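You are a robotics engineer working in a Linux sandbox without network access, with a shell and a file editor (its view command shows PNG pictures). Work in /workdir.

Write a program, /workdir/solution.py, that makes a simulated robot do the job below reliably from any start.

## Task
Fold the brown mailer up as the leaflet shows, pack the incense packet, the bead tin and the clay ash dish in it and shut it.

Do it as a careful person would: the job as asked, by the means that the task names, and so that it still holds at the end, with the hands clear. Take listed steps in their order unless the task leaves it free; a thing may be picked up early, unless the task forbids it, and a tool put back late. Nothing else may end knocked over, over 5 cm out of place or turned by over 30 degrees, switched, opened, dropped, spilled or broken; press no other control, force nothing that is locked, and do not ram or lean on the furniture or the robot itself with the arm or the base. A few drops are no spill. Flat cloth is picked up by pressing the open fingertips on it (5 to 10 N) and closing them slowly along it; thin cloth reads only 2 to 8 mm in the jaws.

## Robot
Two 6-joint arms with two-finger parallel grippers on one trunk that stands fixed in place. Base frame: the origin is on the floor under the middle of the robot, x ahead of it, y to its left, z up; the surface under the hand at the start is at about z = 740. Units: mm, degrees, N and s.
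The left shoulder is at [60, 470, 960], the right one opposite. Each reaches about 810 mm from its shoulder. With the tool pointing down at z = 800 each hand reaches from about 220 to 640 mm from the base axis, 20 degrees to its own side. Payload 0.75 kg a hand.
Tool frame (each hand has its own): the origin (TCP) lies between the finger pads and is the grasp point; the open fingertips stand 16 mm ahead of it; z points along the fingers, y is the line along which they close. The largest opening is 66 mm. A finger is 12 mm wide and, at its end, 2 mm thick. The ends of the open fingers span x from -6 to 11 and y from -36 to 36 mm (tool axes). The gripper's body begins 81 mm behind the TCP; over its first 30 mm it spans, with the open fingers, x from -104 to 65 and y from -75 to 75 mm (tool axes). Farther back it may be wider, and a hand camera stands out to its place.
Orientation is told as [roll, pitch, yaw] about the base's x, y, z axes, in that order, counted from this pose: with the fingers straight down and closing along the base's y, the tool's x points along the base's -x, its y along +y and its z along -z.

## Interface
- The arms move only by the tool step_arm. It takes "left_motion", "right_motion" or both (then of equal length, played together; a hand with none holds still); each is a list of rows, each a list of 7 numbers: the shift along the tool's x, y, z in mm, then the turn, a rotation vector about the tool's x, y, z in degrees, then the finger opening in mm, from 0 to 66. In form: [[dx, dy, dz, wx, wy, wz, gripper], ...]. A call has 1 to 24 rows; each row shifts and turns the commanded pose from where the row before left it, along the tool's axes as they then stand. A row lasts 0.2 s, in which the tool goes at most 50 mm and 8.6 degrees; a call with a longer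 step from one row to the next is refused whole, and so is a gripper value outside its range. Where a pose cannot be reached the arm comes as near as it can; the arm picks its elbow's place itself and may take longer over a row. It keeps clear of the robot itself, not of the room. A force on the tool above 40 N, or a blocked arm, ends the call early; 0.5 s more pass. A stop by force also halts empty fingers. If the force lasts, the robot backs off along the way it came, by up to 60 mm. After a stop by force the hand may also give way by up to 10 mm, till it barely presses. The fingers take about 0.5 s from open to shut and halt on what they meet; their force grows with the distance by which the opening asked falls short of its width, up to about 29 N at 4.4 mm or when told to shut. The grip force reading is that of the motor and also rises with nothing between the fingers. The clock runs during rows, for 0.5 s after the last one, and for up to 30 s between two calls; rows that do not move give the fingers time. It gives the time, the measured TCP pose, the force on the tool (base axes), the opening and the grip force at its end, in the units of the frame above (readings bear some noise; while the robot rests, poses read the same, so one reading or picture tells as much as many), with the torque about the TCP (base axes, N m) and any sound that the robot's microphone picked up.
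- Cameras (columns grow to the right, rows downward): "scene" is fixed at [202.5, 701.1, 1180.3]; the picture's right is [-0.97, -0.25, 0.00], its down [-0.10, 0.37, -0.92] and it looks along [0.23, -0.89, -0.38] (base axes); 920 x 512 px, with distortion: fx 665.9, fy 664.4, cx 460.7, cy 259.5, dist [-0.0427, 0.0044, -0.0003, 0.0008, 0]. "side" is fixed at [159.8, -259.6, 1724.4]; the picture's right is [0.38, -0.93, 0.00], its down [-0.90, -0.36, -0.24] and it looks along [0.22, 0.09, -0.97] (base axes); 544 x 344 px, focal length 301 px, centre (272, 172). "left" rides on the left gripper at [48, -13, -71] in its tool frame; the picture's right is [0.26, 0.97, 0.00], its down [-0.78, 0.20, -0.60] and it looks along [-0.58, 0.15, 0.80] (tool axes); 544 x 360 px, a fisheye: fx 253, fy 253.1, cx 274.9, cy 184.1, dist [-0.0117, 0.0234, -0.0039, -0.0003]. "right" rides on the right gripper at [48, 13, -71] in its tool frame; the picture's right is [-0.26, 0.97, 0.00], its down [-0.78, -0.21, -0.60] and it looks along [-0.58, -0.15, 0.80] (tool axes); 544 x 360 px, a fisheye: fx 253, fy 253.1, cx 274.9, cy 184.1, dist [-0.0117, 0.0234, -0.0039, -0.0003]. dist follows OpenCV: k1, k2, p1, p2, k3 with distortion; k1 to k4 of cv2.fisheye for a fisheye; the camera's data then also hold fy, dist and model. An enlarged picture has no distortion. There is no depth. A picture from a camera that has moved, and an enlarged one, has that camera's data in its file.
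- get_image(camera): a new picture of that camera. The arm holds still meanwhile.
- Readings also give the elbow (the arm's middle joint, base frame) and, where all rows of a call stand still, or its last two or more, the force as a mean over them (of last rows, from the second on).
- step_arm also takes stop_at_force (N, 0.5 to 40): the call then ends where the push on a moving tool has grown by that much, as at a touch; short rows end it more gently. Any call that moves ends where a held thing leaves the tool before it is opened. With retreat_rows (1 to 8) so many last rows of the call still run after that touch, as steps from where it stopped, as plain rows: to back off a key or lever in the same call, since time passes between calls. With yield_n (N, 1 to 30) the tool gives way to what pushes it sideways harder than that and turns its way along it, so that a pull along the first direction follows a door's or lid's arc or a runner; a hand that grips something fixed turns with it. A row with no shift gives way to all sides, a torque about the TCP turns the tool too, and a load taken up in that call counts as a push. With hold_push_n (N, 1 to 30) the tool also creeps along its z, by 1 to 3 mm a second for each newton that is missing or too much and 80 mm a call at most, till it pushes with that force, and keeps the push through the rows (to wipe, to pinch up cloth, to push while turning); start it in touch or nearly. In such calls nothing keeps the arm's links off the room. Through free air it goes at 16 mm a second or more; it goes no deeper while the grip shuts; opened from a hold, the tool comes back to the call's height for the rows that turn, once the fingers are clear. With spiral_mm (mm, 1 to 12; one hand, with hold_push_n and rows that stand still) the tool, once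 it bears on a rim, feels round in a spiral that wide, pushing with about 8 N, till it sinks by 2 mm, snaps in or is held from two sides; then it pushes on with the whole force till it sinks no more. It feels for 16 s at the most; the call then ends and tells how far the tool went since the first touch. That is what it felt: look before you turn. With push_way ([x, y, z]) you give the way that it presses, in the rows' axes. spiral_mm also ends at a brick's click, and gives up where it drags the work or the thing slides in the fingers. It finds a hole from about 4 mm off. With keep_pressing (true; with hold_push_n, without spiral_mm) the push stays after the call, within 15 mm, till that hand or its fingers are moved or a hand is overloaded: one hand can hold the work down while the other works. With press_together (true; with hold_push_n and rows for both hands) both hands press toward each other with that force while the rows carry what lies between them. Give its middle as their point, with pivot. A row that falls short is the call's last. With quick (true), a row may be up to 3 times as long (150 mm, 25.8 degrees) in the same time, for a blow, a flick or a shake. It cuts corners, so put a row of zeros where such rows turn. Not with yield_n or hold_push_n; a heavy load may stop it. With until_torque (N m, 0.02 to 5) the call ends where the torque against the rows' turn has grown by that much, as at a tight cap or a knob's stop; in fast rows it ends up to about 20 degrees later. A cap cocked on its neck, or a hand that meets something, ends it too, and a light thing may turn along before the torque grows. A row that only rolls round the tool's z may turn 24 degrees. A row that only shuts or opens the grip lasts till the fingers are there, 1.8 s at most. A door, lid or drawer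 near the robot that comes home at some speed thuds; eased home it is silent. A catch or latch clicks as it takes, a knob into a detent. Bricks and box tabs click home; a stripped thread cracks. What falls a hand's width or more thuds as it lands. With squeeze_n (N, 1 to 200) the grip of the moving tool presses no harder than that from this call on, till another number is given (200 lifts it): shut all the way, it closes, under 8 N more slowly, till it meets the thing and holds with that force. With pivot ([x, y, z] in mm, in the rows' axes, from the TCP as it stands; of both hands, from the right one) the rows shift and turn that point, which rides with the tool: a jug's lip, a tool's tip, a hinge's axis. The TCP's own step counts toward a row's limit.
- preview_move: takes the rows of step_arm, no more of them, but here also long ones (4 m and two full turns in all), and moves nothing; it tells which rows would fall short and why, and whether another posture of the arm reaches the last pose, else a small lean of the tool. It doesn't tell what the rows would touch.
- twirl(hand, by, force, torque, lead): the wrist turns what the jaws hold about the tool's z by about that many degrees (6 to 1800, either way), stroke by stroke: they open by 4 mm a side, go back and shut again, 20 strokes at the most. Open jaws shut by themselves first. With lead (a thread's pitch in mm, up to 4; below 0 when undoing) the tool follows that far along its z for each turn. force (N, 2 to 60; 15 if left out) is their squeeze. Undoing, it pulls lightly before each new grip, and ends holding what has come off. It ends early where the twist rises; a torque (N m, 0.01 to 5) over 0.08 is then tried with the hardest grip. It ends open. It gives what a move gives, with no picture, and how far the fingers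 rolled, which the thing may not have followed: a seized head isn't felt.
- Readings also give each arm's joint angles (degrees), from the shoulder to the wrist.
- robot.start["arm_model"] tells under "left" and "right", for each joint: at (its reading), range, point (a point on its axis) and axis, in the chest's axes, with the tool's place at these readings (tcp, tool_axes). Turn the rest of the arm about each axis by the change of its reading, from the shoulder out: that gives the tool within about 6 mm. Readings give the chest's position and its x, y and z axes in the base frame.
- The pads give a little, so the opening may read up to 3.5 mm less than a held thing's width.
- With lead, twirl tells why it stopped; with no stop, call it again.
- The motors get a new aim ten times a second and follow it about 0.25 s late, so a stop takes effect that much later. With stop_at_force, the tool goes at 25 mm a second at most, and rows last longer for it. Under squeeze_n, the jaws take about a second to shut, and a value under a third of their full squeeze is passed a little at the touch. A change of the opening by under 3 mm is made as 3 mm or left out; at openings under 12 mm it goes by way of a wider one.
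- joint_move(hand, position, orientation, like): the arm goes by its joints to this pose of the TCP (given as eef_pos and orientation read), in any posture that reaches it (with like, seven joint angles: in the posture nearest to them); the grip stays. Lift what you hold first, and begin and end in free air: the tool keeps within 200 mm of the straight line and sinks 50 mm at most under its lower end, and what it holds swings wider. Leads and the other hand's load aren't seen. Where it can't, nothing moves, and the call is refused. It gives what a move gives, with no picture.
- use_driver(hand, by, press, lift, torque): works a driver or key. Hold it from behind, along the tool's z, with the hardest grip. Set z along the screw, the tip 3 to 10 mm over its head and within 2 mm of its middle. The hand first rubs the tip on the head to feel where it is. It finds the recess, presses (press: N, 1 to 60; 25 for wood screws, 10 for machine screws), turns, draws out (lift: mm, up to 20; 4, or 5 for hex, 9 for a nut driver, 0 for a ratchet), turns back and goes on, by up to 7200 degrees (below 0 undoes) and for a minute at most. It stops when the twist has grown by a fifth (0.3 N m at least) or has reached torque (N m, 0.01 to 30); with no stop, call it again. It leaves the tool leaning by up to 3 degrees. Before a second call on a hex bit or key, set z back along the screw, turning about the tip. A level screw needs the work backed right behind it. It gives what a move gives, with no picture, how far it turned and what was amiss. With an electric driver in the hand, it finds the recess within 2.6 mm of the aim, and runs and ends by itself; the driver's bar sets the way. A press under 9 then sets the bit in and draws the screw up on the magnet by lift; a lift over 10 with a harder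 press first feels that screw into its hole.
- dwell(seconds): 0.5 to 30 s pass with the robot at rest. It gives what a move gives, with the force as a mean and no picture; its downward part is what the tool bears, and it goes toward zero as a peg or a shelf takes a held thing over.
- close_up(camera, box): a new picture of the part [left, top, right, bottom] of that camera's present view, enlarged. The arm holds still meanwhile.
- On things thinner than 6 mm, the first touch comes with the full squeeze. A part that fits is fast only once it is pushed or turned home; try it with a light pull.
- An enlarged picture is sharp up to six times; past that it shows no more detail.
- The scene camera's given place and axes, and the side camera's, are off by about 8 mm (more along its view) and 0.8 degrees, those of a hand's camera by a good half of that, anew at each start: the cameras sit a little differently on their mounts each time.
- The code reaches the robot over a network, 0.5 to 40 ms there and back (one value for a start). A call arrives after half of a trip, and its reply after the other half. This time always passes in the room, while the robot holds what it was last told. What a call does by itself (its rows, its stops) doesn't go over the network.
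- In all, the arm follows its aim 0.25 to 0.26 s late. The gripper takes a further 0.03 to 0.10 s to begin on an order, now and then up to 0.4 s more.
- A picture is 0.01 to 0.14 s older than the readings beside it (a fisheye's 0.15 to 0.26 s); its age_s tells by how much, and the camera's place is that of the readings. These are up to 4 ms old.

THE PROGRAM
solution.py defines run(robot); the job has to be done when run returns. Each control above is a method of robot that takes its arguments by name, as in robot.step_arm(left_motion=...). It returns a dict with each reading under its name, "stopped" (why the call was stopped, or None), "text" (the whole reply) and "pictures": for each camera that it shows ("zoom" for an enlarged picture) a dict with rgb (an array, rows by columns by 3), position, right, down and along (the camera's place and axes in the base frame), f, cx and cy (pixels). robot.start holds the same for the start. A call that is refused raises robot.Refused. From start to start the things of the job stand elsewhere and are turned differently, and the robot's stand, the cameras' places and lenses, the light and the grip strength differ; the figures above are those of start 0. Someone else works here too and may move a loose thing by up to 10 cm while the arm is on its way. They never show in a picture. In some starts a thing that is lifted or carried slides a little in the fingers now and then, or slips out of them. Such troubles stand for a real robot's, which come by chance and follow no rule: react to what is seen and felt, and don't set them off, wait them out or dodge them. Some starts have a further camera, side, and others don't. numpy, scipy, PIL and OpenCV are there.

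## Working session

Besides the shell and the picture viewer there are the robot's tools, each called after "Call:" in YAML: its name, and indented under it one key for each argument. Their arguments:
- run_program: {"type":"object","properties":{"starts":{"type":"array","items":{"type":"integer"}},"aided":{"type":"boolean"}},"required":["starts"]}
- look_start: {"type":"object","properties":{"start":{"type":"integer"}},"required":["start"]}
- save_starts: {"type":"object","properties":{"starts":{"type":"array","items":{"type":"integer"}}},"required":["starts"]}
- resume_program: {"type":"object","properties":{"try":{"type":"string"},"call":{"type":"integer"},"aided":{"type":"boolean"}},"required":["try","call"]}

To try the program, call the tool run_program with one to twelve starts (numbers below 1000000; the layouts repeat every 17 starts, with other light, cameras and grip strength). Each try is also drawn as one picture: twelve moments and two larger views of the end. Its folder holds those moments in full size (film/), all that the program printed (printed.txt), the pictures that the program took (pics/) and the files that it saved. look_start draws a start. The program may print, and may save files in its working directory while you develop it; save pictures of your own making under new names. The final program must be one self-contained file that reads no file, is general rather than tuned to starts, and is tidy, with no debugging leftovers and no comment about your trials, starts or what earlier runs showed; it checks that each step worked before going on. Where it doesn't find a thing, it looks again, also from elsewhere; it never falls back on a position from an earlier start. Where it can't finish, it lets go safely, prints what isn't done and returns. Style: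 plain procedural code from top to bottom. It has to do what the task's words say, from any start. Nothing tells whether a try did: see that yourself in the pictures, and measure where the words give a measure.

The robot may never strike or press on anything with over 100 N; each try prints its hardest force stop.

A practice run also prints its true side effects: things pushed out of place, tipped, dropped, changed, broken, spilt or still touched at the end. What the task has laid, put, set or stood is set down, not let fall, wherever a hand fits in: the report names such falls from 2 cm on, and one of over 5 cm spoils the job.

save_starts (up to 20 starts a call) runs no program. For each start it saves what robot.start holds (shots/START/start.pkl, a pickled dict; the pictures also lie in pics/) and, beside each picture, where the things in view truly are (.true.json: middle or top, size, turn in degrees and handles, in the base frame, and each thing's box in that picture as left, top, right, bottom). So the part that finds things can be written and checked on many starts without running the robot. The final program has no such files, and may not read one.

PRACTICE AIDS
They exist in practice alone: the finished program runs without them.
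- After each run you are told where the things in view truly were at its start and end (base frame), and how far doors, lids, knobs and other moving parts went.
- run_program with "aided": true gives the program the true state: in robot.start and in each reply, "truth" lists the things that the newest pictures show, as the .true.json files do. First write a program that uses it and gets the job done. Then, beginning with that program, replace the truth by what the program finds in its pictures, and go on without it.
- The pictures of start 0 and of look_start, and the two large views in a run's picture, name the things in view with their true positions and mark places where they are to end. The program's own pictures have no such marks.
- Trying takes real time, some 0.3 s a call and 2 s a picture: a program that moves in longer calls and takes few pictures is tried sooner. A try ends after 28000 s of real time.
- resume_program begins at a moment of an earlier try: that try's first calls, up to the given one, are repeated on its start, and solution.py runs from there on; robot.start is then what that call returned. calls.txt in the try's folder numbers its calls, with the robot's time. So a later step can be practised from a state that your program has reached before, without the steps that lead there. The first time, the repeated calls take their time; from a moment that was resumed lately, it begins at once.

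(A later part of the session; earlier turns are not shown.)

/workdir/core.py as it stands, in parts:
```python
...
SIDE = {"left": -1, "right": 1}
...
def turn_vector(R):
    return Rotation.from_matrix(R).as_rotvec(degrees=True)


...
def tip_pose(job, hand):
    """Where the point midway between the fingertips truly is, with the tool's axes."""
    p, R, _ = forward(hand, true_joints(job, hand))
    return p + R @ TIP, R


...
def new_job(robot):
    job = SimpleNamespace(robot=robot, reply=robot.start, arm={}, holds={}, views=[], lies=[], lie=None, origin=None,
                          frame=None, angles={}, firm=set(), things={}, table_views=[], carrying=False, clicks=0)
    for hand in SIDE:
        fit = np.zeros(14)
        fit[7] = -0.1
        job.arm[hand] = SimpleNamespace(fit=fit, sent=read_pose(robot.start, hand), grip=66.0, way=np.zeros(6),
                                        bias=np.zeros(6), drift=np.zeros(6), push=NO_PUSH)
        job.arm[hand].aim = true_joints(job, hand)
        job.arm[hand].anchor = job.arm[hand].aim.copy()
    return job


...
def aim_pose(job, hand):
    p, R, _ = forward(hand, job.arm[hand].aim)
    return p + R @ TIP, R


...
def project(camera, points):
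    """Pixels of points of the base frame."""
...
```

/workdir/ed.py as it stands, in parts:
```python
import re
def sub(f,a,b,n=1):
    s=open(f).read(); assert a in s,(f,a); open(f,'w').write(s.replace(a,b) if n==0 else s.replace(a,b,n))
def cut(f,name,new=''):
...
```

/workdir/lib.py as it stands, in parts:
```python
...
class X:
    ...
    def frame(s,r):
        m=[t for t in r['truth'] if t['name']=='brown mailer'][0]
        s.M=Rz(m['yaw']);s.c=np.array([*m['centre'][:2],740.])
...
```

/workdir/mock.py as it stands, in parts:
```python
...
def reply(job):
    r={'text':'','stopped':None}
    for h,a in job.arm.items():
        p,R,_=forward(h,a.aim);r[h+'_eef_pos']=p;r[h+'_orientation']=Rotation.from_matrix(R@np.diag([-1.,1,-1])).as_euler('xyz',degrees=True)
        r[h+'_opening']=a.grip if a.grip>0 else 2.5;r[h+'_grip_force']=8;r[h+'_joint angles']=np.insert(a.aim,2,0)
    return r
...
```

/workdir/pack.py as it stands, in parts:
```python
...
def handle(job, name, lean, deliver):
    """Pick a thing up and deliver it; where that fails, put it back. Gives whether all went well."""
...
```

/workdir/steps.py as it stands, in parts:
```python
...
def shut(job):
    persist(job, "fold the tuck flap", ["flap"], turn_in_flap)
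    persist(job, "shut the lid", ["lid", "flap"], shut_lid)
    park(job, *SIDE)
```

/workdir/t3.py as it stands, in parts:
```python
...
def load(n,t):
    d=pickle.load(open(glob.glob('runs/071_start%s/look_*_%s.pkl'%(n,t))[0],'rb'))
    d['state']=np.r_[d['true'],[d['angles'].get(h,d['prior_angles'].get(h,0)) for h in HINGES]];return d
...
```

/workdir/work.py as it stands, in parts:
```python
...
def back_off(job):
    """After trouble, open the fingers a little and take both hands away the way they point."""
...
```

```bash
cd /workdir; cat steps.py; cat dev.py; cat solution.py; cat mock.py; cat v.sh
```

```text
from pack import *

# ---------------------------------------------------------------- the job, step by step

def persist(job, what, hinges, step, *args):
    """Repeat a step till it reports success; after trouble, back off and look afresh at the hinges it works on."""
    for _ in range(3):
        try:
            if step(job, *args):
                return
            print("Not yet done: " + what)
        except Failed as trouble:
            print("Not yet done: %s (%s)" % (what, trouble))
            back_off(job)
            look(job, "right" if "right" in args else "left", *hinges)
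    raise Failed("could not " + what)


def folded(job, hand, least, **expected):
    """Look whether some hinges, which should now stand at given angles, stand at some least angle."""
    expected = {name.replace("_", " "): angle for name, angle in expected.items()}
    job.angles.update(expected)
    look(job, hand, *expected)
    return all(job.angles[name] >= least for name in expected)


def in_place(job, *slack):
    return np.all(np.abs(job.lie - WORK_LIE) <= slack)


def get_bearings(job):
    """Find the flat blank, and on it calibrate both arms."""
    pictures = list(job.robot.start["pictures"].values())
    for eye, target in TABLE_VIEWS[1:4]:
        set_lie(job, max(map(search_blank, pictures))[1])
        job.lies.append(job.lie)
        park(job, *SIDE)
        if all(survey(job, hand, range(8)) >= 3 for hand in SIDE):
            calibrate(job)
            return
        pictures = [table_view(job, hand, eye, target) for hand in SIDE]
    raise Failed("could not find the mailer")


def lay_out(job):
    """Clear a place in front of the robot and slide the flat blank there, square to the arms."""
    find_things(job, list(SIZES))
    for attempt in range(5):
        if in_place(job, 5, 7, 2.5):
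            make_room(job, work_area(job.lie))
            return
        make_room(job, swept_area(job, WORK_LIE))
        drag(job, WORK_LIE + 0.07 * (WORK_LIE - job.lie))
        job.lies.append(job.lie)
        for hand in SIDE:
            survey(job, hand, range(attempt % 2, 8, 2))
        calibrate(job)
        job.probe(("dragged", job.lie))
    raise Failed("could not slide the mailer into reach")


def keep_in_place(job):
    """Slide the mailer back by its outer walls, if it has crept away."""
    for _ in range(2):
        if not in_place(job, 8, 14, 5):
            for hand in SIDE:
                hold(job, hand, hold_outer_wall, alone=False)
            slide(job, WORK_LIE)
            look(job, "left")


def recentre(job):
    """Slide the open box back by its sides, if it has crept away."""
    if not in_place(job, 10, 10, 5):
        for hand in SIDE:
            hold(job, hand, hold_side, alone=False)
        slide(job, WORK_LIE)
        look(job, "left")


def loosen_inner_wall(job, hand):
    hold(job, OTHER[hand], hold_outer_wall if hand == "right" else hold_back_wall)
    if pry(job, hand, (165 * SIDE[hand], 0), SIDE[hand] * X, 58.4, 38):
        job.angles[hand + " inner"] = 14
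        return True
    return folded(job, hand, 9, **{hand + " inner": 0})


def loosen_front_wall(job):
    hold(job, "right", hold_back_wall)
    if pry(job, "left", (-40, -58.5), -Y, 58.5, 50):
        job.angles["front"] = 18
        return True
    return folded(job, "left", 12, front=0)


def loosen_back_wall(job):
    if job.angles.get("back", 0) < 15:
        hold(job, "right", hold_back_wall)
        tip_base(job)
    return folded(job, "left", 15, front=22, back=35)


def stand_front_wall(job):
    keep_in_place(job)
    hold(job, "right", hold_outer_wall)
    raise_front_wall(job, np.clip(job.angles["front"] - 2, 15, 60))
    return folded(job, "left", 76, front=87)


def half_raise_back_wall(job):
    keep_in_place(job)
    hold(job, "right", hold_outer_wall)
    lift_back_wall(job)
    return folded(job, "left", 45, back=52)


def stand_back_wall(job):
    keep_in_place(job)
    hold(job, "right", hold_outer_wall)
    raise_back_wall(job, min(job.angles["back"] + 6, 70))
    return folded(job, "left", 76, back=87)


def turn_in_ears(job, hand):
    keep_in_place(job)
    if job.holds.get(OTHER[hand]) is not hold_outer_wall:
        hold(job, OTHER[hand], hold_outer_wall)
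        look(job, hand)
    ears = {"%s %s ear" % (hand, wall): wall for wall in ("front", "back")}
    for name, wall in ears.items():
        if job.angles[name] < 72:
            fold_ear(job, hand, wall, 86)
            job.angles[name] = 87
    return folded(job, hand, 72, **{name: job.angles[name] for name in ears})


def stand_outer_wall(job, hand):
    """Raise an outer wall; before the first, turn the front and back walls upright so that its ears fit in."""
    if hand == "left":
        if job.angles["left outer"] < 15:
            keep_in_place(job)
        hold(job, "right", hold_floor)
        look(job, hand)
        if job.angles["left outer"] < 15:
            for wall in ("front", "back"):
                square_wall(job, wall)
            leave(job, hand, -120 * X)
            look(job, hand, "front", "back")
    else:
        hold(job, "left", hold_side)
        look(job, hand)
    raise_side(job, hand)
    job.angles.update({hand + " top": 12, hand + " inner": 21})
    return folded(job, hand, 30, **{hand + " outer": 48})


def lock_side(job, hand):
    """Raise a side, roll its inner wall over the ears and click it home; the hand goes on holding it."""
    if not stand_outer_wall(job, hand):
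        return False
    clicks = job.clicks
    roll_side(job, hand)
    clamp_side(job, hand)
    job.holds[hand] = hold_side
    seat_side(job, hand, clicks)
    done = {"outer": 90, "top": 83, "inner": 97, "front ear": 90, "back ear": 90}
    job.angles.update({hand + " " + part: angle for part, angle in done.items()})
    job.firm.update(hand + " " + part for part in done)
    return True


def packed(job, hand, name):
    """Look whether a thing lies in the box; gives its place there, or None."""
    thing = spot_thing(look(job, hand), name, patch(job.origin + CARD * Z, 110, CELL))
    place = in_mailer_frame(job, thing.place)
    job.probe(("packed", name, place, thing.score))
    return place if thing.score > 0.45 and np.all(np.abs(place[:2]) < (72, 42)) else None


def pack_things(job):
    """Set the three things on the box's floor, side by side and clear of where the wings and the flap will come."""
    mirror = 1
    for name, x, y, lean in PACKING:
        for _ in range(5):
            recentre(job)
            park(job, *SIDE)
            done = handle(job, name, lean, lambda hand: put_in(job, hand, name, mirror * x, y, lean))
            park(job, *SIDE)
            place = packed(job, "left", name)
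            if place is not None:
                break
            print("The %s is not in the mailer yet." % name)
            park(job, *SIDE)
            find_things(job, [name])
        else:
            raise Failed("could not pack the " + name)
        if name == PACKING[0][0] and place[0] * x < 0:
            mirror = -1


def turn_in_wing(job, hand):
    park(job, *SIDE)
    hold(job, OTHER[hand], hold_lid)
    look(job, hand)
    fold_wing(job, hand)
    done = folded(job, hand, 86, **{hand + " wing": 95})
    let_go(job, OTHER[hand])
    return done


def turn_in_flap(job):
    park(job, *SIDE)
    look(job, "right")
    hold(job, "right", hold_side_top)
    look(job, "left")
    fold_flap(job, "left")
    return folded(job, "left", 42, flap=54)


def shut_lid(job):
    if job.holds.get("right") is not hold_side_top:
        hold(job, "right", hold_side_top)
        look(job, "left", "lid")
    tuck_flap(job)
    close_lid(job)
    job.holds["left"] = hold_down
    for hand in ("right", "left"):
        let_go(job, hand)
    job.angles["flap"] = 88
    park(job, *SIDE)
    return folded(job, "left", 85, lid=91)


def raise_walls(job):
    for hand in ("right", "left"):
        persist(job, "pry up the %s inner wall" % hand, [hand + " inner"], loosen_inner_wall, hand)
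    persist(job, "pry up the front wall", ["front"], loosen_front_wall)
    persist(job, "bring the back wall off the table", ["front", "back"], loosen_back_wall)
    persist(job, "raise the front wall", ["front"], stand_front_wall)
    persist(job, "lift the back wall", ["back"], half_raise_back_wall)
    persist(job, "raise the back wall", ["back"], stand_back_wall)


def fold_ears(job):
    for hand in SIDE:
        persist(job, "fold the %s ears in" % hand, [hand + " front ear", hand + " back ear"], turn_in_ears, hand)


def roll_sides(job):
    for hand in SIDE:
        persist(job, "roll and lock the %s side" % hand, [hand + " outer"], lock_side, hand)
    slide(job, WORK_LIE - [0, 6, 0])
    park(job, *SIDE)
    look(job, "right")


def fold_wings(job):
    recentre(job)
    for hand in SIDE:
        persist(job, "fold the %s wing" % hand, [hand + " wing"], turn_in_wing, hand)


def shut(job):
    persist(job, "fold the tuck flap", ["flap"], turn_in_flap)
    persist(job, "shut the lid", ["lid", "flap"], shut_lid)
    park(job, *SIDE)
from core import *
import core, pickle, os, glob, time
np.set_printoptions(precision=1,suppress=True,linewidth=220)
class Rob:
    def __init__(s,r,n=0): s.r=r;s.n=n;s.start=r.start;s.Refused=r.Refused;s.last=r.start;s.sounds=[]
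    def __getattr__(s,k):
        f=getattr(s.r,k)
        def g(**kw):
            o=f(**kw);s.n+=1;s.last=o
            for l in o['text'].split('\n'):
                if 'sound' in l.lower() or 'click' in l or 'thud' in l or 'crack' in l: print('   [%d]'%s.n,l[:200])
            if k=='step_arm' and ('short' in o['text'] or 'reach' in o['text']): print('   [%d] SHORT'%s.n,[l[:200] for l in o['text'].split('\n') if 'short' in l or 'reach' in l])
            if o.get('stopped'): print('   [%d] STOP'%s.n,o['stopped'][:110])
            return o
        return g
def mark(job,name):
    r=job.robot;job.robot=None;v=job.views;pb=job.__dict__.pop('probe',None)
    job.views=[SimpleNamespace(**{k:x for k,x in vars(w).items() if k!='camera'}) for w in v]
    pickle.dump((r.n,job),open('mark_%s.pkl'%name,'wb'));job.robot=r;job.views=v;job.probe=pb
    print('== mark',name,'call',r.n,'t',job.reply['time'])
def resume(robot,run,name):
    n,job=pickle.load(open(glob.glob('/workdir/runs/%s*/mark_%s.pkl'%(run,name))[0],'rb'))
    for a in job.arm.values():
        if not hasattr(a,'bias'): a.bias=a.trim[0]*.3;a.drift=np.zeros(6);a.push=NO_PUSH
    job.__dict__.setdefault('clicks',0);job.__dict__.setdefault('carrying',False);job.__dict__.setdefault('angles',{});job.robot=Rob(robot,n);job.probe=lambda *a:None;return job
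def truth_lie(r):
    m=[t for t in r['truth'] if t['name']=='brown mailer'][0]
    return np.array([*m['centre'][:2],m['yaw']],float)
def W(job,p): return job.origin+job.frame@np.array(p,float)
def show(job,h,tag=''):
    p,R=tip_pose(job,h);a,A=aim_pose(job,h);r=job.reply
    print(tag,h[0],'aim',job.frame.T@(a-job.origin),'at',job.frame.T@(p-job.origin),'rot %.1f'%np.linalg.norm(turn_vector(A.T@R)),'F',job.frame.T@r[h+'_wrist_force'],'g',r[h+'_opening'],r[h+'_grip_force'])
def angles(r,thr=.4):
    T=r.get('truth',[])
    sh=lambda n:''.join(w[0] for w in n[13:].split())
    return ' '.join('%s=%.1f'%(sh(t['name']),t['now']) for t in T if 'now' in t and 'mailer' in t['name'] and abs(t['now'])>thr)+' '+str([(t['centre'],t['yaw'],t['tilt']) for t in T if t['name']=='brown mailer'])
def peek(job,P,rad,name,cam='scene'):
    pic=job.robot.start['pictures'].get(cam) if not hasattr(job,'fixed') else job.fixed[cam]
    P=W(job,P);c=project(pic,P);s=pic['f']*rad/((P-pic['position'])@pic['along']);H,Wd=pic['rgb'].shape[:2]
    box=[max(0,c[0]-s*Wd/H),max(0,c[1]-s),min(Wd,c[0]+s*Wd/H),min(H,c[1]+s)]
    r=job.robot.close_up(camera=cam,box=[int(b) for b in box])
    cv2.imwrite(name+'.png',r['pictures']['zoom']['rgb'][:,:,::-1]);print('  ',name,angles(r));return r
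import builtins
_log=[None]
def print(*a,**k):
    if _log[0] is None: _log[0]=open('log.txt','a')
    builtins.print(*a,**k,file=_log[0],flush=True)
def MR(job,z,y): return job.frame@axes(np.array(z,float),np.array(y,float))
def go(job,h,way,step=25.,rest=0,pr=True,**k):
    path=line_path(job,h,[(W(job,p),R,g,*[job.frame@np.array(f,float) for f in F]) for p,R,g,*F in way],step)
    st=play(job,{h:path+path[-1:]*rest},**k)
    if pr: show(job,h)
    return st
def hpic(job,h,name):
    r=job.robot.get_image(camera=h);cv2.imwrite(name+'.png',r['pictures'][h]['rgb'][:,:,::-1]);print('  ',name,angles(r));return r
def arr(job,h,way,step=25.,pr=True):
    arrive(job,h,line_path(job,h,[(W(job,p),R,g) for p,R,g in way],step))
    if pr: print('  arrive',h,job.frame.T@(tip_pose(job,h)[0]-W(job,way[-1][0])))
_play=core.play
def play(job,paths,**k):
    st=_play(job,paths,**k)
    pickle.dump({h:(inverse(h,*job.arm[h].sent),read_joints(job,h),job.reply[h+'_wrist_force'],job.reply[h+'_wrist_torque'],job.arm[h].way.copy()) for h in SIDE},open('trace.pkl','ab'))
    return st
core.play=play
def truth_ang(job):
    return angles(job.robot.get_image(camera='scene'))
def preview(job,h,stations):
    p0,R0=job.arm[h].sent;rows=[]
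    for tip,R,g in stations:
        p=tip-R@TIP
        rows.append([*map(float,R0.T@(p-p0)),*map(float,turn_vector(R0.T@R)),float(g)]);p0,R0=p,R
    return job.robot.preview_move(**{h+'_motion':rows})
import work
work.play=play
from work import *
def truth_show(job,tag=''):
    r=job.robot.get_image(camera='scene');print('  T',tag,angles(r));return r
def hzoom(job,h,P,rad,name):
    v=hand_view(job,h);c=project(v.camera,W(job,P));s=253*rad/np.linalg.norm(W(job,P)-v.camera['position'])
    r=job.robot.close_up(camera=h,box=[int(max(0,c[0]-s*1.5)),int(max(0,c[1]-s)),int(min(544,c[0]+s*1.5)),int(min(360,c[1]+s))])
    cv2.imwrite(name+'.png',r['pictures']['zoom']['rgb'][:,:,::-1])
def state(job,tag='',cams=('scene','side'),thr=2.5):
    T={}
    for c in cams:
        try: r=job.robot.get_image(camera=c)
        except job.robot.Refused: continue
        for t in r['truth']: T[t['name']]=t
    print('  S',tag,angles({'truth':list(T.values())},thr));return T
def true_lie(job,T=None):
    T=T or state(job,'lie');m=T['brown mailer'];job.lies.append(np.array([*m['centre'][:2],m['yaw']],float)+job.__dict__.get('off',np.array([-.5,-1.9,-.5])))
    job.origin,job.frame=lie_frame(job.lies[-1])
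def ang(job,tag,h,keys,cam='side'):
    r=job.robot.get_image(camera=cam);sh=lambda n:''.join(w[0] for w in n[13:].split())
    d={sh(t['name']):t['now'] for t in r['truth'] if 'now' in t and 'mailer' in t['name']}
    p,R=tip_pose(job,h);q=job.reply
    print(tag,' '.join('%s=%.0f'%(k,d[k]) for k in keys.split() if k in d),'| at',job.frame.T@(p-job.origin),'F',job.frame.T@q[h+'_wrist_force'],'g',q[h+'_opening'],q[h+'_grip_force']);return d
def tab(job,t,h='left',cam='scene'):
    r=job.robot.get_image(camera=cam);sh=lambda n:''.join(w[0] for w in n[13:].split())
    d={sh(t['name']):t['now'] for t in r['truth'] if 'now' in t and 'mailer' in t['name']};c=h[0]
    o,t_,i=[d.get(c+k,np.nan) for k in('ow','wt','iw')];x=93.2+63*cos(o)+7*cos(o+t_)+64*cos(o+t_+i);z=1.45+63*sin(o)+7*sin(o+t_)+64*sin(o+t_+i)
    q=job.reply;print(t,o,t_,i,'tab %.2f %.2f'%(x,z),'at',job.frame.T@(tip_pose(job,h)[0]-job.origin),'F',job.frame.T@q[h+'_wrist_force'],'g',q[h+'_opening'],q[h+'_grip_force'],[l for l in q['text'].split('\n') if not l.startswith(('left','right','chest','time'))] or '')
def short_name(n): return ''.join(w[0] for w in n[13:].split())
def full(job,tag='',spots=((0,-54,40),(0,54,40)),cams=('scene',),thr=2.5,rad=40):
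    T={}
    for c in cams:
        if c not in job.fixed: continue
        for t in job.robot.get_image(camera=c)['truth']: T[t['name']]=t
    for P in spots:
        pic=job.fixed['scene'];P=W(job,P);c=project(pic,P);s=pic['f']*rad/((P-pic['position'])@pic['along'])
        for t in job.robot.close_up(camera='scene',box=[int(c[0]-s*1.8),int(c[1]-s),int(c[0]+s*1.8),int(c[1]+s)])['truth']: T[t['name']]=t
    print('  S',tag,angles({'truth':list(T.values())},thr));return T
def fixed(job,n): job.fixed=pickle.load(open('/workdir/shots/%d/start.pkl'%n,'rb'))['pictures']
import pack,steps,route as route_module
route_module=__import__('sys').modules['route']
pack.play=steps.play=route_module.play=play
from steps import *
def true_thing(job,name,T=None):
    T=T or state(job,'things');t=T[name]
    return SimpleNamespace(name=name,place=np.array([*t['centre'][:2],TABLE],float),yaw=t['yaw'],width=44 if 'packet' in name else 50)
def things(job,T):
    for n in ('incense packet','bead tin','clay ash dish'):
        if n in T: print('    ',n,job.frame.T@(np.array(T[n]['centre'])-job.origin),'yaw',(T[n]['yaw']-job.lies[-1][2])%180,'tilt',T[n]['tilt'])

LONG={'front':'front wall','back':'back wall','lid':'lid','flap':'tuck flap'}
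for h in SIDE: LONG.update({h+' outer':h+' outer wall',h+' top':h+' wall top',h+' inner':h+' inner wall',h+' wing':h+' lid wing',h+' front ear':h+' front ear',h+' back ear':h+' back ear'})
def gather(job,T,zooms=((0,-54,40),(0,54,40),(0,54,170))):
    pic=job.fixed['scene']
    for P in zooms:
        P=W(job,P);c=project(pic,P);s=pic['f']*40/((P-pic['position'])@pic['along'])
        try:
            for t in job.robot.close_up(camera='scene',box=[int(c[0]-s*1.8),int(c[1]-s),int(c[0]+s*1.8),int(c[1]+s)])['truth']: T[t['name']]=t
        except job.robot.Refused: pass
def true_angles(T): return {k:T['brown mailer '+v]['now'] for k,v in LONG.items() if 'brown mailer '+v in T}
def brief(a): return ' '.join('%s=%.0f'%(k if ' ' not in k else ''.join(w[0] for w in k.split()),v) for k,v in a.items() if abs(v)>2.5)
EYES=[((90,-130,280),(0,10,40)),((210,-55,240),(0,0,40))]
def collect(job,tag,*hands):
    T={};cams=[]
    def note(kind,h,c):
        cams.append((kind,h,c,{k:(true_joints(job,k),job.reply[k+'_opening']) for k in SIDE}))
        for t in job.robot.last['truth']: T[t['name']]=t
    if len(hands)>1: park(job,*hands)
    for h in SIDE:
        if h not in hands: note('hold',h,hand_view(job,h).camera)
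    for h in hands:
        for k,(e,t) in enumerate(EYES):
            m=np.array([SIDE[h],1,1]);note('view%d'%k,h,view_from(job,h,W(job,m*e),W(job,m*t)).camera)
        if len(hands)>1: park(job,h)
    pic=job.fixed['scene'];P=W(job,(0,20,70));c=project(pic,P);s=pic['f']*170/((P-pic['position'])@pic['along'])
    box=[int(max(0,c[0]-s*1.5)),int(max(0,c[1]-s)),int(min(920,c[0]+s*1.5)),int(min(512,c[1]+s))]
    note('scene',None,job.robot.close_up(camera='scene',box=box)['pictures']['zoom'])
    gather(job,T,((0,-54,40),(0,54,170)))
    m=T['brown mailer'];true=np.array([*m['centre'][:2],m['yaw']],float);A=true_angles(T)
    pickle.dump(dict(tag=tag,cams=cams,prior=job.lies[-1],prior_angles=dict(job.angles),true=true+job.off,angles=A,tilt=m['tilt'],T=T),open('look_%03d_%s.pkl'%(job.robot.n,tag),'wb'))
    print('[%d t%.0f]'%(job.robot.n,job.reply['time']),tag,'moved',true+job.off-job.lies[-1],'tilt',m['tilt'],brief(A))
    job.lies[-1]=true+job.off;job.origin,job.frame=lie_frame(job.lies[-1])
    if tag in('packet','tin','dish','shut'): things(job,T)
    job.T=T
    if m['tilt']>15: raise Failed('tilted')
def set_off(job):
    T={};job.off=np.zeros(3)
    for t in job.robot.get_image(camera='scene')['truth']: T[t['name']]=t
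    m=T['brown mailer'];job.off=job.lies[-1]-[*m['centre'][:2],m['yaw']];print('lie',job.lies[-1],'off',job.off,'yaw0',job.lies[0])
def quiet_probe(job):
    def pr(t):
        if isinstance(t,tuple):
            if t[0]=='seen':
                th=t[1];T={x['name']:x for x in job.robot.last['truth']}
                print('   seen',th.name,th.place[:2],'%.2f'%th.score,*(['err',th.place[:2]-T[th.name]['centre'][:2],'%.0f'%((th.yaw-T[th.name]['yaw']+90)%180-90)] if th.name in T else []))
            elif t[0]=='things': print('   ',[(k,v.place[:2],round(float(v.score),2)) for k,v in t[1].items()])
            else: print('   ',*t)
    job.probe=pr
import sys; sys.path.insert(0,'/workdir')
from dev import *
def run(robot):
    robot=Rob(robot);job=new_job(robot);job.fixed=robot.start['pictures'];quiet_probe(job);steps.look=collect
    get_bearings(job);set_off(job);mark(job,'cal')
    lay_out(job);set_off(job);mark(job,'drag')
    for f in (raise_walls,fold_ears,roll_sides,pack_things,fold_wings,shut):
        f(job);mark(job,f.__name__)
import sys,inspect,core,work,pack,steps
from steps import *
np.set_printoptions(precision=0,suppress=True,linewidth=220)
LOG=[]
def reply(job):
    r={'text':'','stopped':None}
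    for h,a in job.arm.items():
        p,R,_=forward(h,a.aim);r[h+'_eef_pos']=p;r[h+'_orientation']=Rotation.from_matrix(R@np.diag([-1.,1,-1])).as_euler('xyz',degrees=True)
        r[h+'_opening']=a.grip if a.grip>0 else 2.5;r[h+'_grip_force']=8;r[h+'_joint angles']=np.insert(a.aim,2,0)
    return r
def play(job,paths,**k):
    fr=inspect.stack(0)[1:];st=[f.function for f in fr if f.function[0]!='<' and f.function!='run'][::-1]
    for h,path in paths.items():
        if st[-1] in('travel','park'):
            o=job.arm[OTHER[h]];T=cKDTree(np.r_[mailer_points(job),hand_points(OTHER[h],[o.aim],o.grip)[0]])
            c=[T.query(P)[0].min() for P in hand_points(h,[job.arm[h].aim]+[r[0] for r in path],max(path[-1][1],job.arm[h].grip))]
            if min(c)<20 or len(path)>32: print('  ','/'.join(st),h,'rows',len(path),'room %.0f  ends %.0f %.0f'%(min(c),c[0],c[-1]))
        for q,g,push in path:
            a=job.arm[h];a.aim,a.grip,a.push=q,g,push;LOG.append(('/'.join(st[:3]),h,q,g))
    job.reply=reply(job);job.clicks+=1
    for h in SIDE:
        if 'pry' in st: job.reply[h+'_opening']=58
        if 'pick' in st: job.reply[h+'_opening']=[f.frame.f_locals['thing'].width for f in fr if f.function=='pick'][0]-1.5
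for m in('core','work','pack','steps','route'): sys.modules[m].play=play
def new(lie,things):
    LOG.clear()
    job=SimpleNamespace(arm={h:SimpleNamespace(fit=np.zeros(14),grip=66.,push=NO_PUSH,bias=np.zeros(6),drift=np.zeros(6),aim=tip_joints(h,np.array([300,-330.*SIDE[h],980]),leaning(h,0,0,0))) for h in SIDE},
        clicks=0,probe=lambda *a:None,robot=SimpleNamespace(dwell=lambda **k:None),lies=[np.array(lie,float)],angles={},carrying=False,table_views=[None],
        things={n:SimpleNamespace(name=n,place=np.array([*t[:2],TABLE]),yaw=t[2],width=SIZES[n][1],score=1) for n,t in zip(SIZES,things)})
    job.reply=reply(job);job.origin,job.frame=lie_frame(lie)
    for m in('pack','route'): sys.modules[m].hand_view=lambda *a:SimpleNamespace(camera=None)
    pack.spot_thing=lambda c,n,p:job.things[n]
    pack.colours=lambda c:{'brown':None};pack.from_above=lambda c,b,P:np.ones(len(P))
    def look(job,tag,*hands):
        if len(hands)>1: park(job,*hands)
        for h in hands:
            for e,t in [((90,-130,280),(0,10,40)),((210,-55,240),(0,0,40))]:
                m=np.array([SIDE[h],1,1]);view_from(job,h,job.origin+job.frame@(m*e),job.origin+job.frame@(m*t))
            if len(hands)>1: park(job,h)
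    steps.look=look
    return job
LAY={0:((348,-112,-73),(291,-353,-23),(506,200),(519,-359),-505),1:((376,-113,-66),(413,-413,-134),(515,221),(558,-275),-505),2:((361,95,-79),(426,-223,-178),(434,375),(540,-129),-355),
3:((313,-116,-90),(515,-301,11),(448,181),(577,-416),-505),4:((373,-67,-77),(321,-357,145),(567,291),(567,-237),-405),5:((373,-81,-129),(365,-324,22),(345,230),(496,-353),-455),
6:((374,-122,-125),(333,-414,148),(441,177),(485,-408),-505),7:((368,-8,-124),(346,-419,144),(280,260),(388,-319),-505),8:((361,-25,-110),(405,-299,-31),(547,171),(541,-300),-455),
9:((321,-183,-74),(480,-411,-39),(422,132),(571,-312),-555),10:((380,-95,-115),(451,-367,167),(572,183),(429,-290),-455),11:((357,-81,-72),(496,-391,-144),(443,259),(268,-304),-505),
12:((357,-145,-97),(308,-463,-121),(405,168),(497,-410),-555),13:((334,12,-72),(500,-375,-170),(446,296),(586,-210),-455),14:((366,60,-110),(389,-274,97),(435,346),(466,-223),-355),
15:((342,-92,-92),(436,-360,11),(267,169),(425,-445),-555),16:((379,-41,-128),(375,-304,80),(403,263),(266,-305),-455)}
def layout(n):
    m,p,t,d,k=LAY[n];return new(m,[p,(*t,0),(*d,0)]),k
def kit_room(k):
    worst=(999,)
    for st,h,q,g in LOG:
        if h=='right':
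            P=hand_points(h,[q],g)[0]
            for lo,hi in(((330,k-85,0),(570,k+25,772)),((348,k-11,0),(552,k+11,806)),((360,k-73,0),(555,k-43,872))):
                d=np.linalg.norm(np.maximum(np.maximum(lo-P,P-hi),0),axis=1).min();worst=min(worst,(round(d),st))
    return worst
if __name__=='__main__':
    job,k=layout(int(sys.argv[1]));job.lies=[np.array([360,30,-90.])];job.origin,job.frame=lie_frame(job.lies[0])
    for f in (raise_walls,fold_ears,roll_sides,pack_things,fold_wings,shut): f(job)
#!/bin/bash
# v.sh cols height : log and montage of the newest run's a*.png
cd /workdir; d=$(ls -d runs/* | tail -1); [ -n "$3" ] && d=$(ls -d runs/$3*| tail -1)
cat $d/log.txt; tail -5 $d/printed.txt
f=$(ls -v $d/a*.png 2>/dev/null); [ -n "$f" ] && python3 mont.py a.png ${1:-3} ${2:-280} 0.8 $f
exit 0
```

```bash
cd /workdir; cp dev.py old/dev_v71.py; cat ed.py; python3 - <<'E'
from ed import *
sub('core.py','import re\nfrom types','import re\nfrom collections import defaultdict\nfrom types')
sub('core.py','angles={}, firm=set(), things={}, table_views=[], carrying=False, clicks=0)','angles=defaultdict(float), firm=set(), things={}, table_views=[],\n                          carrying=False, clicks=0)')
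sub('steps.py','            done = handle(job','            handle(job')
open('steps.py','a').write('''

STAGES = [("find the mailer", get_bearings), ("lay it out", lay_out), ("raise its front and back", raise_walls),
          ("fold its ears in", fold_ears), ("roll and lock its sides", roll_sides), ("pack it", pack_things),
          ("fold its wings", fold_wings), ("shut it", shut)]


def give_up(job):
    """Let go safely; what cannot be set down is kept in the fingers rather than dropped."""
    try:
        if job.lie is not None and not job.carrying:
            back_off(job)
    except (Failed, job.robot.Refused) as trouble:
        print("The hands could not be taken clear: %s." % trouble)


def run(robot):
    job = new_job(robot)
    for number, (_, stage) in enumerate(STAGES):
        try:
            stage(job)
        except (Failed, robot.Refused) as trouble:
            give_up(job)
            print("Stopped: %s. Not done: %s." % (trouble, "; ".join(what for what, _ in STAGES[number:])))
            return
    print("The mailer is folded, packed and shut.")
''')
E
cat > dev.py <<'E'
import sys,pickle,os,glob,time,builtins,traceback
import core,box,see,route,fit,work,pack,steps
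from steps import *
MODS=[sys.modules[m] for m in('core','box','see','route','fit','work','pack','steps')]
np.set_printoptions(precision=1,suppress=True,linewidth=220)
_log=[None];ROB=[None]
def print(*a,**k):
    if _log[0] is None: _log[0]=open('log.txt','a')
    builtins.print(*a,**k,file=_log[0],flush=True)
def _both(*a,**k):
    print('!! [%d]'%ROB[0].n,*a,**k);builtins.print(*a,**k)
for m in MODS: m.print=_both
class Rob:
    def __init__(s,r,n=0): s.r=r;s.n=n;s.start=r.start;s.Refused=r.Refused;s.last=r.start;s.T={};s.Tn={};ROB[0]=s
    def __getattr__(s,k):
        f=getattr(s.r,k)
        def g(**kw):
            o=f(**kw);s.n+=1;s.last=o
            if k in('get_image','close_up'):
                for t in o.get('truth',[]): s.T[t['name']]=t;s.Tn[t['name']]=s.n
            for l in o['text'].split('\n'):
                if 'sound' in l.lower() or 'click' in l or 'thud' in l or 'crack' in l: print('   [%d]'%s.n,l[:200])
            if k=='step_arm' and ('short' in o['text'] or 'reach' in o['text']): print('   [%d] SHORT'%s.n,[l[:200] for l in o['text'].split('\n') if 'short' in l or 'reach' in l])
            if o.get('stopped'): print('   [%d] STOP'%s.n,o['stopped'][:110])
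            return o
        return g
    def recent(s,back=8): return {k:t for k,t in s.T.items() if s.Tn[k]>s.n-back}
def mark(job,name):
    r=job.robot;job.robot=None;v=job.views;pb=job.__dict__.pop('probe',None)
    job.views=[SimpleNamespace(**{k:x for k,x in vars(w).items() if k!='camera'}) for w in v]
    pickle.dump((r.n,job),open('mark_%s.pkl'%name,'wb'));job.robot=r;job.views=v;job.probe=pb
    print('== mark',name,'call',r.n,'t',job.reply['time'],'cpu %.0f'%time.process_time())
def resume(robot,run,name):
    n,job=pickle.load(open(glob.glob('/workdir/runs/%s*/mark_%s.pkl'%(run,name))[0],'rb'))
    job.robot=Rob(robot,n);set_probe(job);return job
def W(job,p): return job.origin+job.frame@np.array(p,float)
def show(job,h,tag=''):
    p,R=tip_pose(job,h);a,A=aim_pose(job,h);r=job.reply
    print(tag,h[0],'aim',job.frame.T@(a-job.origin),'at',job.frame.T@(p-job.origin),'rot %.1f'%np.linalg.norm(turn_vector(A.T@R)),'F',job.frame.T@r[h+'_wrist_force'],'g',r[h+'_opening'],r[h+'_grip_force'])
LONG={'front':'front wall','back':'back wall','lid':'lid','flap':'tuck flap'}
for h in SIDE: LONG.update({h+' outer':h+' outer wall',h+' top':h+' wall top',h+' inner':h+' inner wall',h+' wing':h+' lid wing',h+' front ear':h+' front ear',h+' back ear':h+' back ear'})
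def true_angles(T): return {k:T['brown mailer '+v]['now'] for k,v in LONG.items() if 'brown mailer '+v in T}
def sn(k): return k if ' ' not in k else ''.join(w[0] for w in k.split())
def brief(a): return ' '.join('%s=%.0f'%(sn(k),v) for k,v in a.items() if abs(v)>2.5)
def true_lie(T):
    m=T.get('brown mailer');return None if m is None else np.array([*m['centre'][:2],m['yaw']],float)
def peek(job,P,rad,name,cam='scene'):
    pic=job.fixed[cam];P=W(job,P);c=project(pic,P);s=pic['f']*rad/((P-pic['position'])@pic['along']);H,Wd=pic['rgb'].shape[:2]
    r=job.robot.close_up(camera=cam,box=[int(b) for b in [max(0,c[0]-s*Wd/H),max(0,c[1]-s),min(Wd,c[0]+s*Wd/H),min(H,c[1]+s)]])
    cv2.imwrite(name+'.png',r['pictures']['zoom']['rgb'][:,:,::-1]);print('  ',name,brief(true_angles(job.robot.recent(1))));return r
def set_probe(job,extra=None):
    def pr(t):
        r=job.robot
        if extra: extra(t)
        if not isinstance(t,tuple): return
        if t[0]=='seen':
            th=t[1];T=r.recent(1)
            print('   [%d] seen'%r.n,th.name,th.place[:2],'%.2f'%th.score,*(['err',th.place[:2]-T[th.name]['centre'][:2],'%.0f'%((th.yaw-T[th.name]['yaw']+90)%180-90)] if th.name in T else []))
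        elif t[0]=='things': print('   ',[(k,v.place[:2],round(float(v.score),2)) for k,v in t[1].items()])
        elif t[0]=='look':
            _,hand,unsure,found,share,sights=t;T=r.recent(3*len(sights)+2);A=true_angles(T);tl=true_lie(T);F=dict(zip(HINGES,found[3:]))
            who=[f.name for f in traceback.extract_stack() if f.filename.endswith('steps.py') and f.name not in('persist','folded','run')][-1]
            print('[%d t%.0f] %s %s%d %.2f'%(r.n,job.reply['time'],who,hand[0],len(sights),share),found[:3],*(['err',found[:3]-tl,'tilt',T['brown mailer']['tilt']] if tl is not None else []),
                  ' '.join('%s=%.0f'%(sn(k),F[k])+('/%.0f'%A[k] if k in A else '') for k in HINGES if k in unsure or k in A and abs(A[k]-F[k])>9))
            pickle.dump(dict(who=who,cams=[s.camera for s in sights],hands=[s.hands for s in sights],prior=np.r_[job.lie,[job.angles.get(k,0) for k in HINGES]],firm=set(job.firm),unsure=unsure,found=found,share=share,true=tl,angles=A),open('look_%04d.pkl'%r.n,'wb'))
        elif t[0]=='dragged':
            tl=true_lie(r.recent(20));print('   [%d] dragged'%r.n,t[1],*(['err',t[1]-tl] if tl is not None else []))
        elif t[0]=='packed':
            T=r.recent(10);print('   [%d]'%r.n,*t[:3],'%.2f'%t[3],*[(n[:4],job.frame.T@(np.array(T[n]['centre'])-job.origin),round((T[n]['yaw']-job.lie[2])%180),T[n]['tilt']) for n in SIZES if n in T])
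        elif t[0] in('level','set'): print('   [%d]'%r.n,t[0],*['%.2f'%x for x in t[1:]])
    job.probe=pr
_new_sight=fit.new_sight
def _ns(camera,hands):
    s=_new_sight(camera,hands);s.hands=hands;return s
fit.new_sight=_ns
_play=core.play
def play(job,paths,**k):
    try: return _play(job,paths,**k)
    finally: pickle.dump((job.robot.n,[f.name for f in traceback.extract_stack() if '/workdir/' in f.filename][2:-1],{h:(job.frame.T@(aim_pose(job,h)[0]-job.origin),job.frame.T@(tip_pose(job,h)[0]-job.origin),job.frame.T@job.reply[h+'_wrist_force'],job.frame.T@job.reply[h+'_wrist_torque'],job.reply[h+'_opening'],job.reply[h+'_grip_force']) for h in SIDE} if job.frame is not None else None),open('trace.pkl','ab'))
for m in MODS: m.play=play
def stages(job,first=0,last=99):
    for k,(what,f) in list(enumerate(STAGES))[first:last]:
        try: f(job)
        except (Failed,job.robot.Refused) as e:
            print('FAILED',what,repr(e));print(traceback.format_exc(limit=-4));mark(job,'fail');give_up(job);builtins.print('FAILED',what,e);return
        mark(job,f.__name__)
    builtins.print('DONE')
def fresh(robot):
    robot=Rob(robot);job=new_job(robot);job.fixed=robot.start['pictures'];set_probe(job);return job
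E
cat > solution.py <<'E'
import sys; sys.path.insert(0,'/workdir')
from dev import *
def run(robot):
    stages(fresh(robot))
E
cat > build.py <<'E'
import re,sys
parts=[]
for f in 'core box see route fit work pack steps'.split():
    t=open('/workdir/%s.py'%f).read()
    t=re.sub(r'^from (core|box|see|route|fit|work|pack) import \*\n+','',t)
    t=re.sub(r'^ *job\.probe\(.*\)\n','',t,flags=re.M)
    parts.append(t.strip('\n'))
out='\n\n\n'.join(parts)+'\n'
assert 'probe' not in out
open(sys.argv[1] if len(sys.argv)>1 else '/workdir/final.py','w').write(out)
print(len(out.split('\n')),'lines')
E
python3 build.py && python3 -c "import final" && python3 -c "import solution"; python3 -m pyflakes final.py 2>&1 | head
```

```text
import re
def sub(f,a,b,n=1):
    s=open(f).read(); assert a in s,(f,a); open(f,'w').write(s.replace(a,b) if n==0 else s.replace(a,b,n))
def cut(f,name,new=''):
    s=open(f).read();m=re.search(r'^def %s\(.*?(?=^(def |[A-Z_]+ = |# ---)|\Z)'%name,s,flags=re.S|re.M);assert m,name
    open(f,'w').write((s[:m.start()]+(new.strip('\n')+'\n\n\n' if new else '')+s[m.end():]).rstrip('\n')+'\n')
2026 lines
python3.13: No module named pyflakes
```

```bash
cd /workdir; cat > lint.py <<'E'
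import ast,sys,builtins,symtable
f=sys.argv[1] if len(sys.argv)>1 else 'final.py';src=open(f).read()
ns={};exec(compile(src,f,'exec'),ns)
used=set()
def walk(t):
    for s in t.get_symbols():
        if s.is_global() and s.is_referenced():
            used.add(s.get_name())
            if s.get_name() not in ns and not hasattr(builtins,s.get_name()): print('undefined',s.get_name(),'in',t.get_name())
        elif t.get_type().name=='FUNCTION' and s.is_local() and not s.is_referenced() and not s.is_free() and s.get_name()[0] not in '_.' and not any(s.get_name() in c.get_identifiers() for c in t.get_children()): print('unused local',s.get_name(),'in',t.get_name())
    for c in t.get_children(): walk(c)
walk(symtable.symtable(src,f,'exec'))
print('unused:',[n for n in ns if n not in used and not n.startswith('__') and n!='run'])
names=[n.name for n in ast.parse(src).body if isinstance(n,ast.FunctionDef)];print('twice:',{n for n in names if names.count(n)>1})
print('long:',[k+1 for k,l in enumerate(src.split('\n')) if len(l)>125])
E
python3 lint.py
```

```text
unused local done in play
unused local hand in joint_path
unused local grip in joint_path
unused local crease in blank_marks
unused local dx in blank_marks
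unused local dy in blank_marks
unused local x in blank_marks
unused local y in blank_marks
unused local smooth in match_blank
unused local smooth in search_blank
unused local points in hand_points
unused local grid in mailer_points
unused local number in edge_marks
unused local name in edge_marks
unused local origin in posed
unused local frame in posed
unused local p in unobstructed
unused local R in unobstructed
unused local firm in match_mailer
unused local R in leave
unused local p in slide
unused local R in slide
unused local push in slide
unused local s in drag
unused local value in between
unused local pose in swing
unused local job in hand_for
unused local R in strain
unused local points in swept_area
unused local origin in free_place
unused local frame in free_place
unused local side in free_place
unused local near in put_in
unused local way in put_in
unused local eye in get_bearings
unused local target in get_bearings
unused: []
twice: set()
long: [601, 1669]
```

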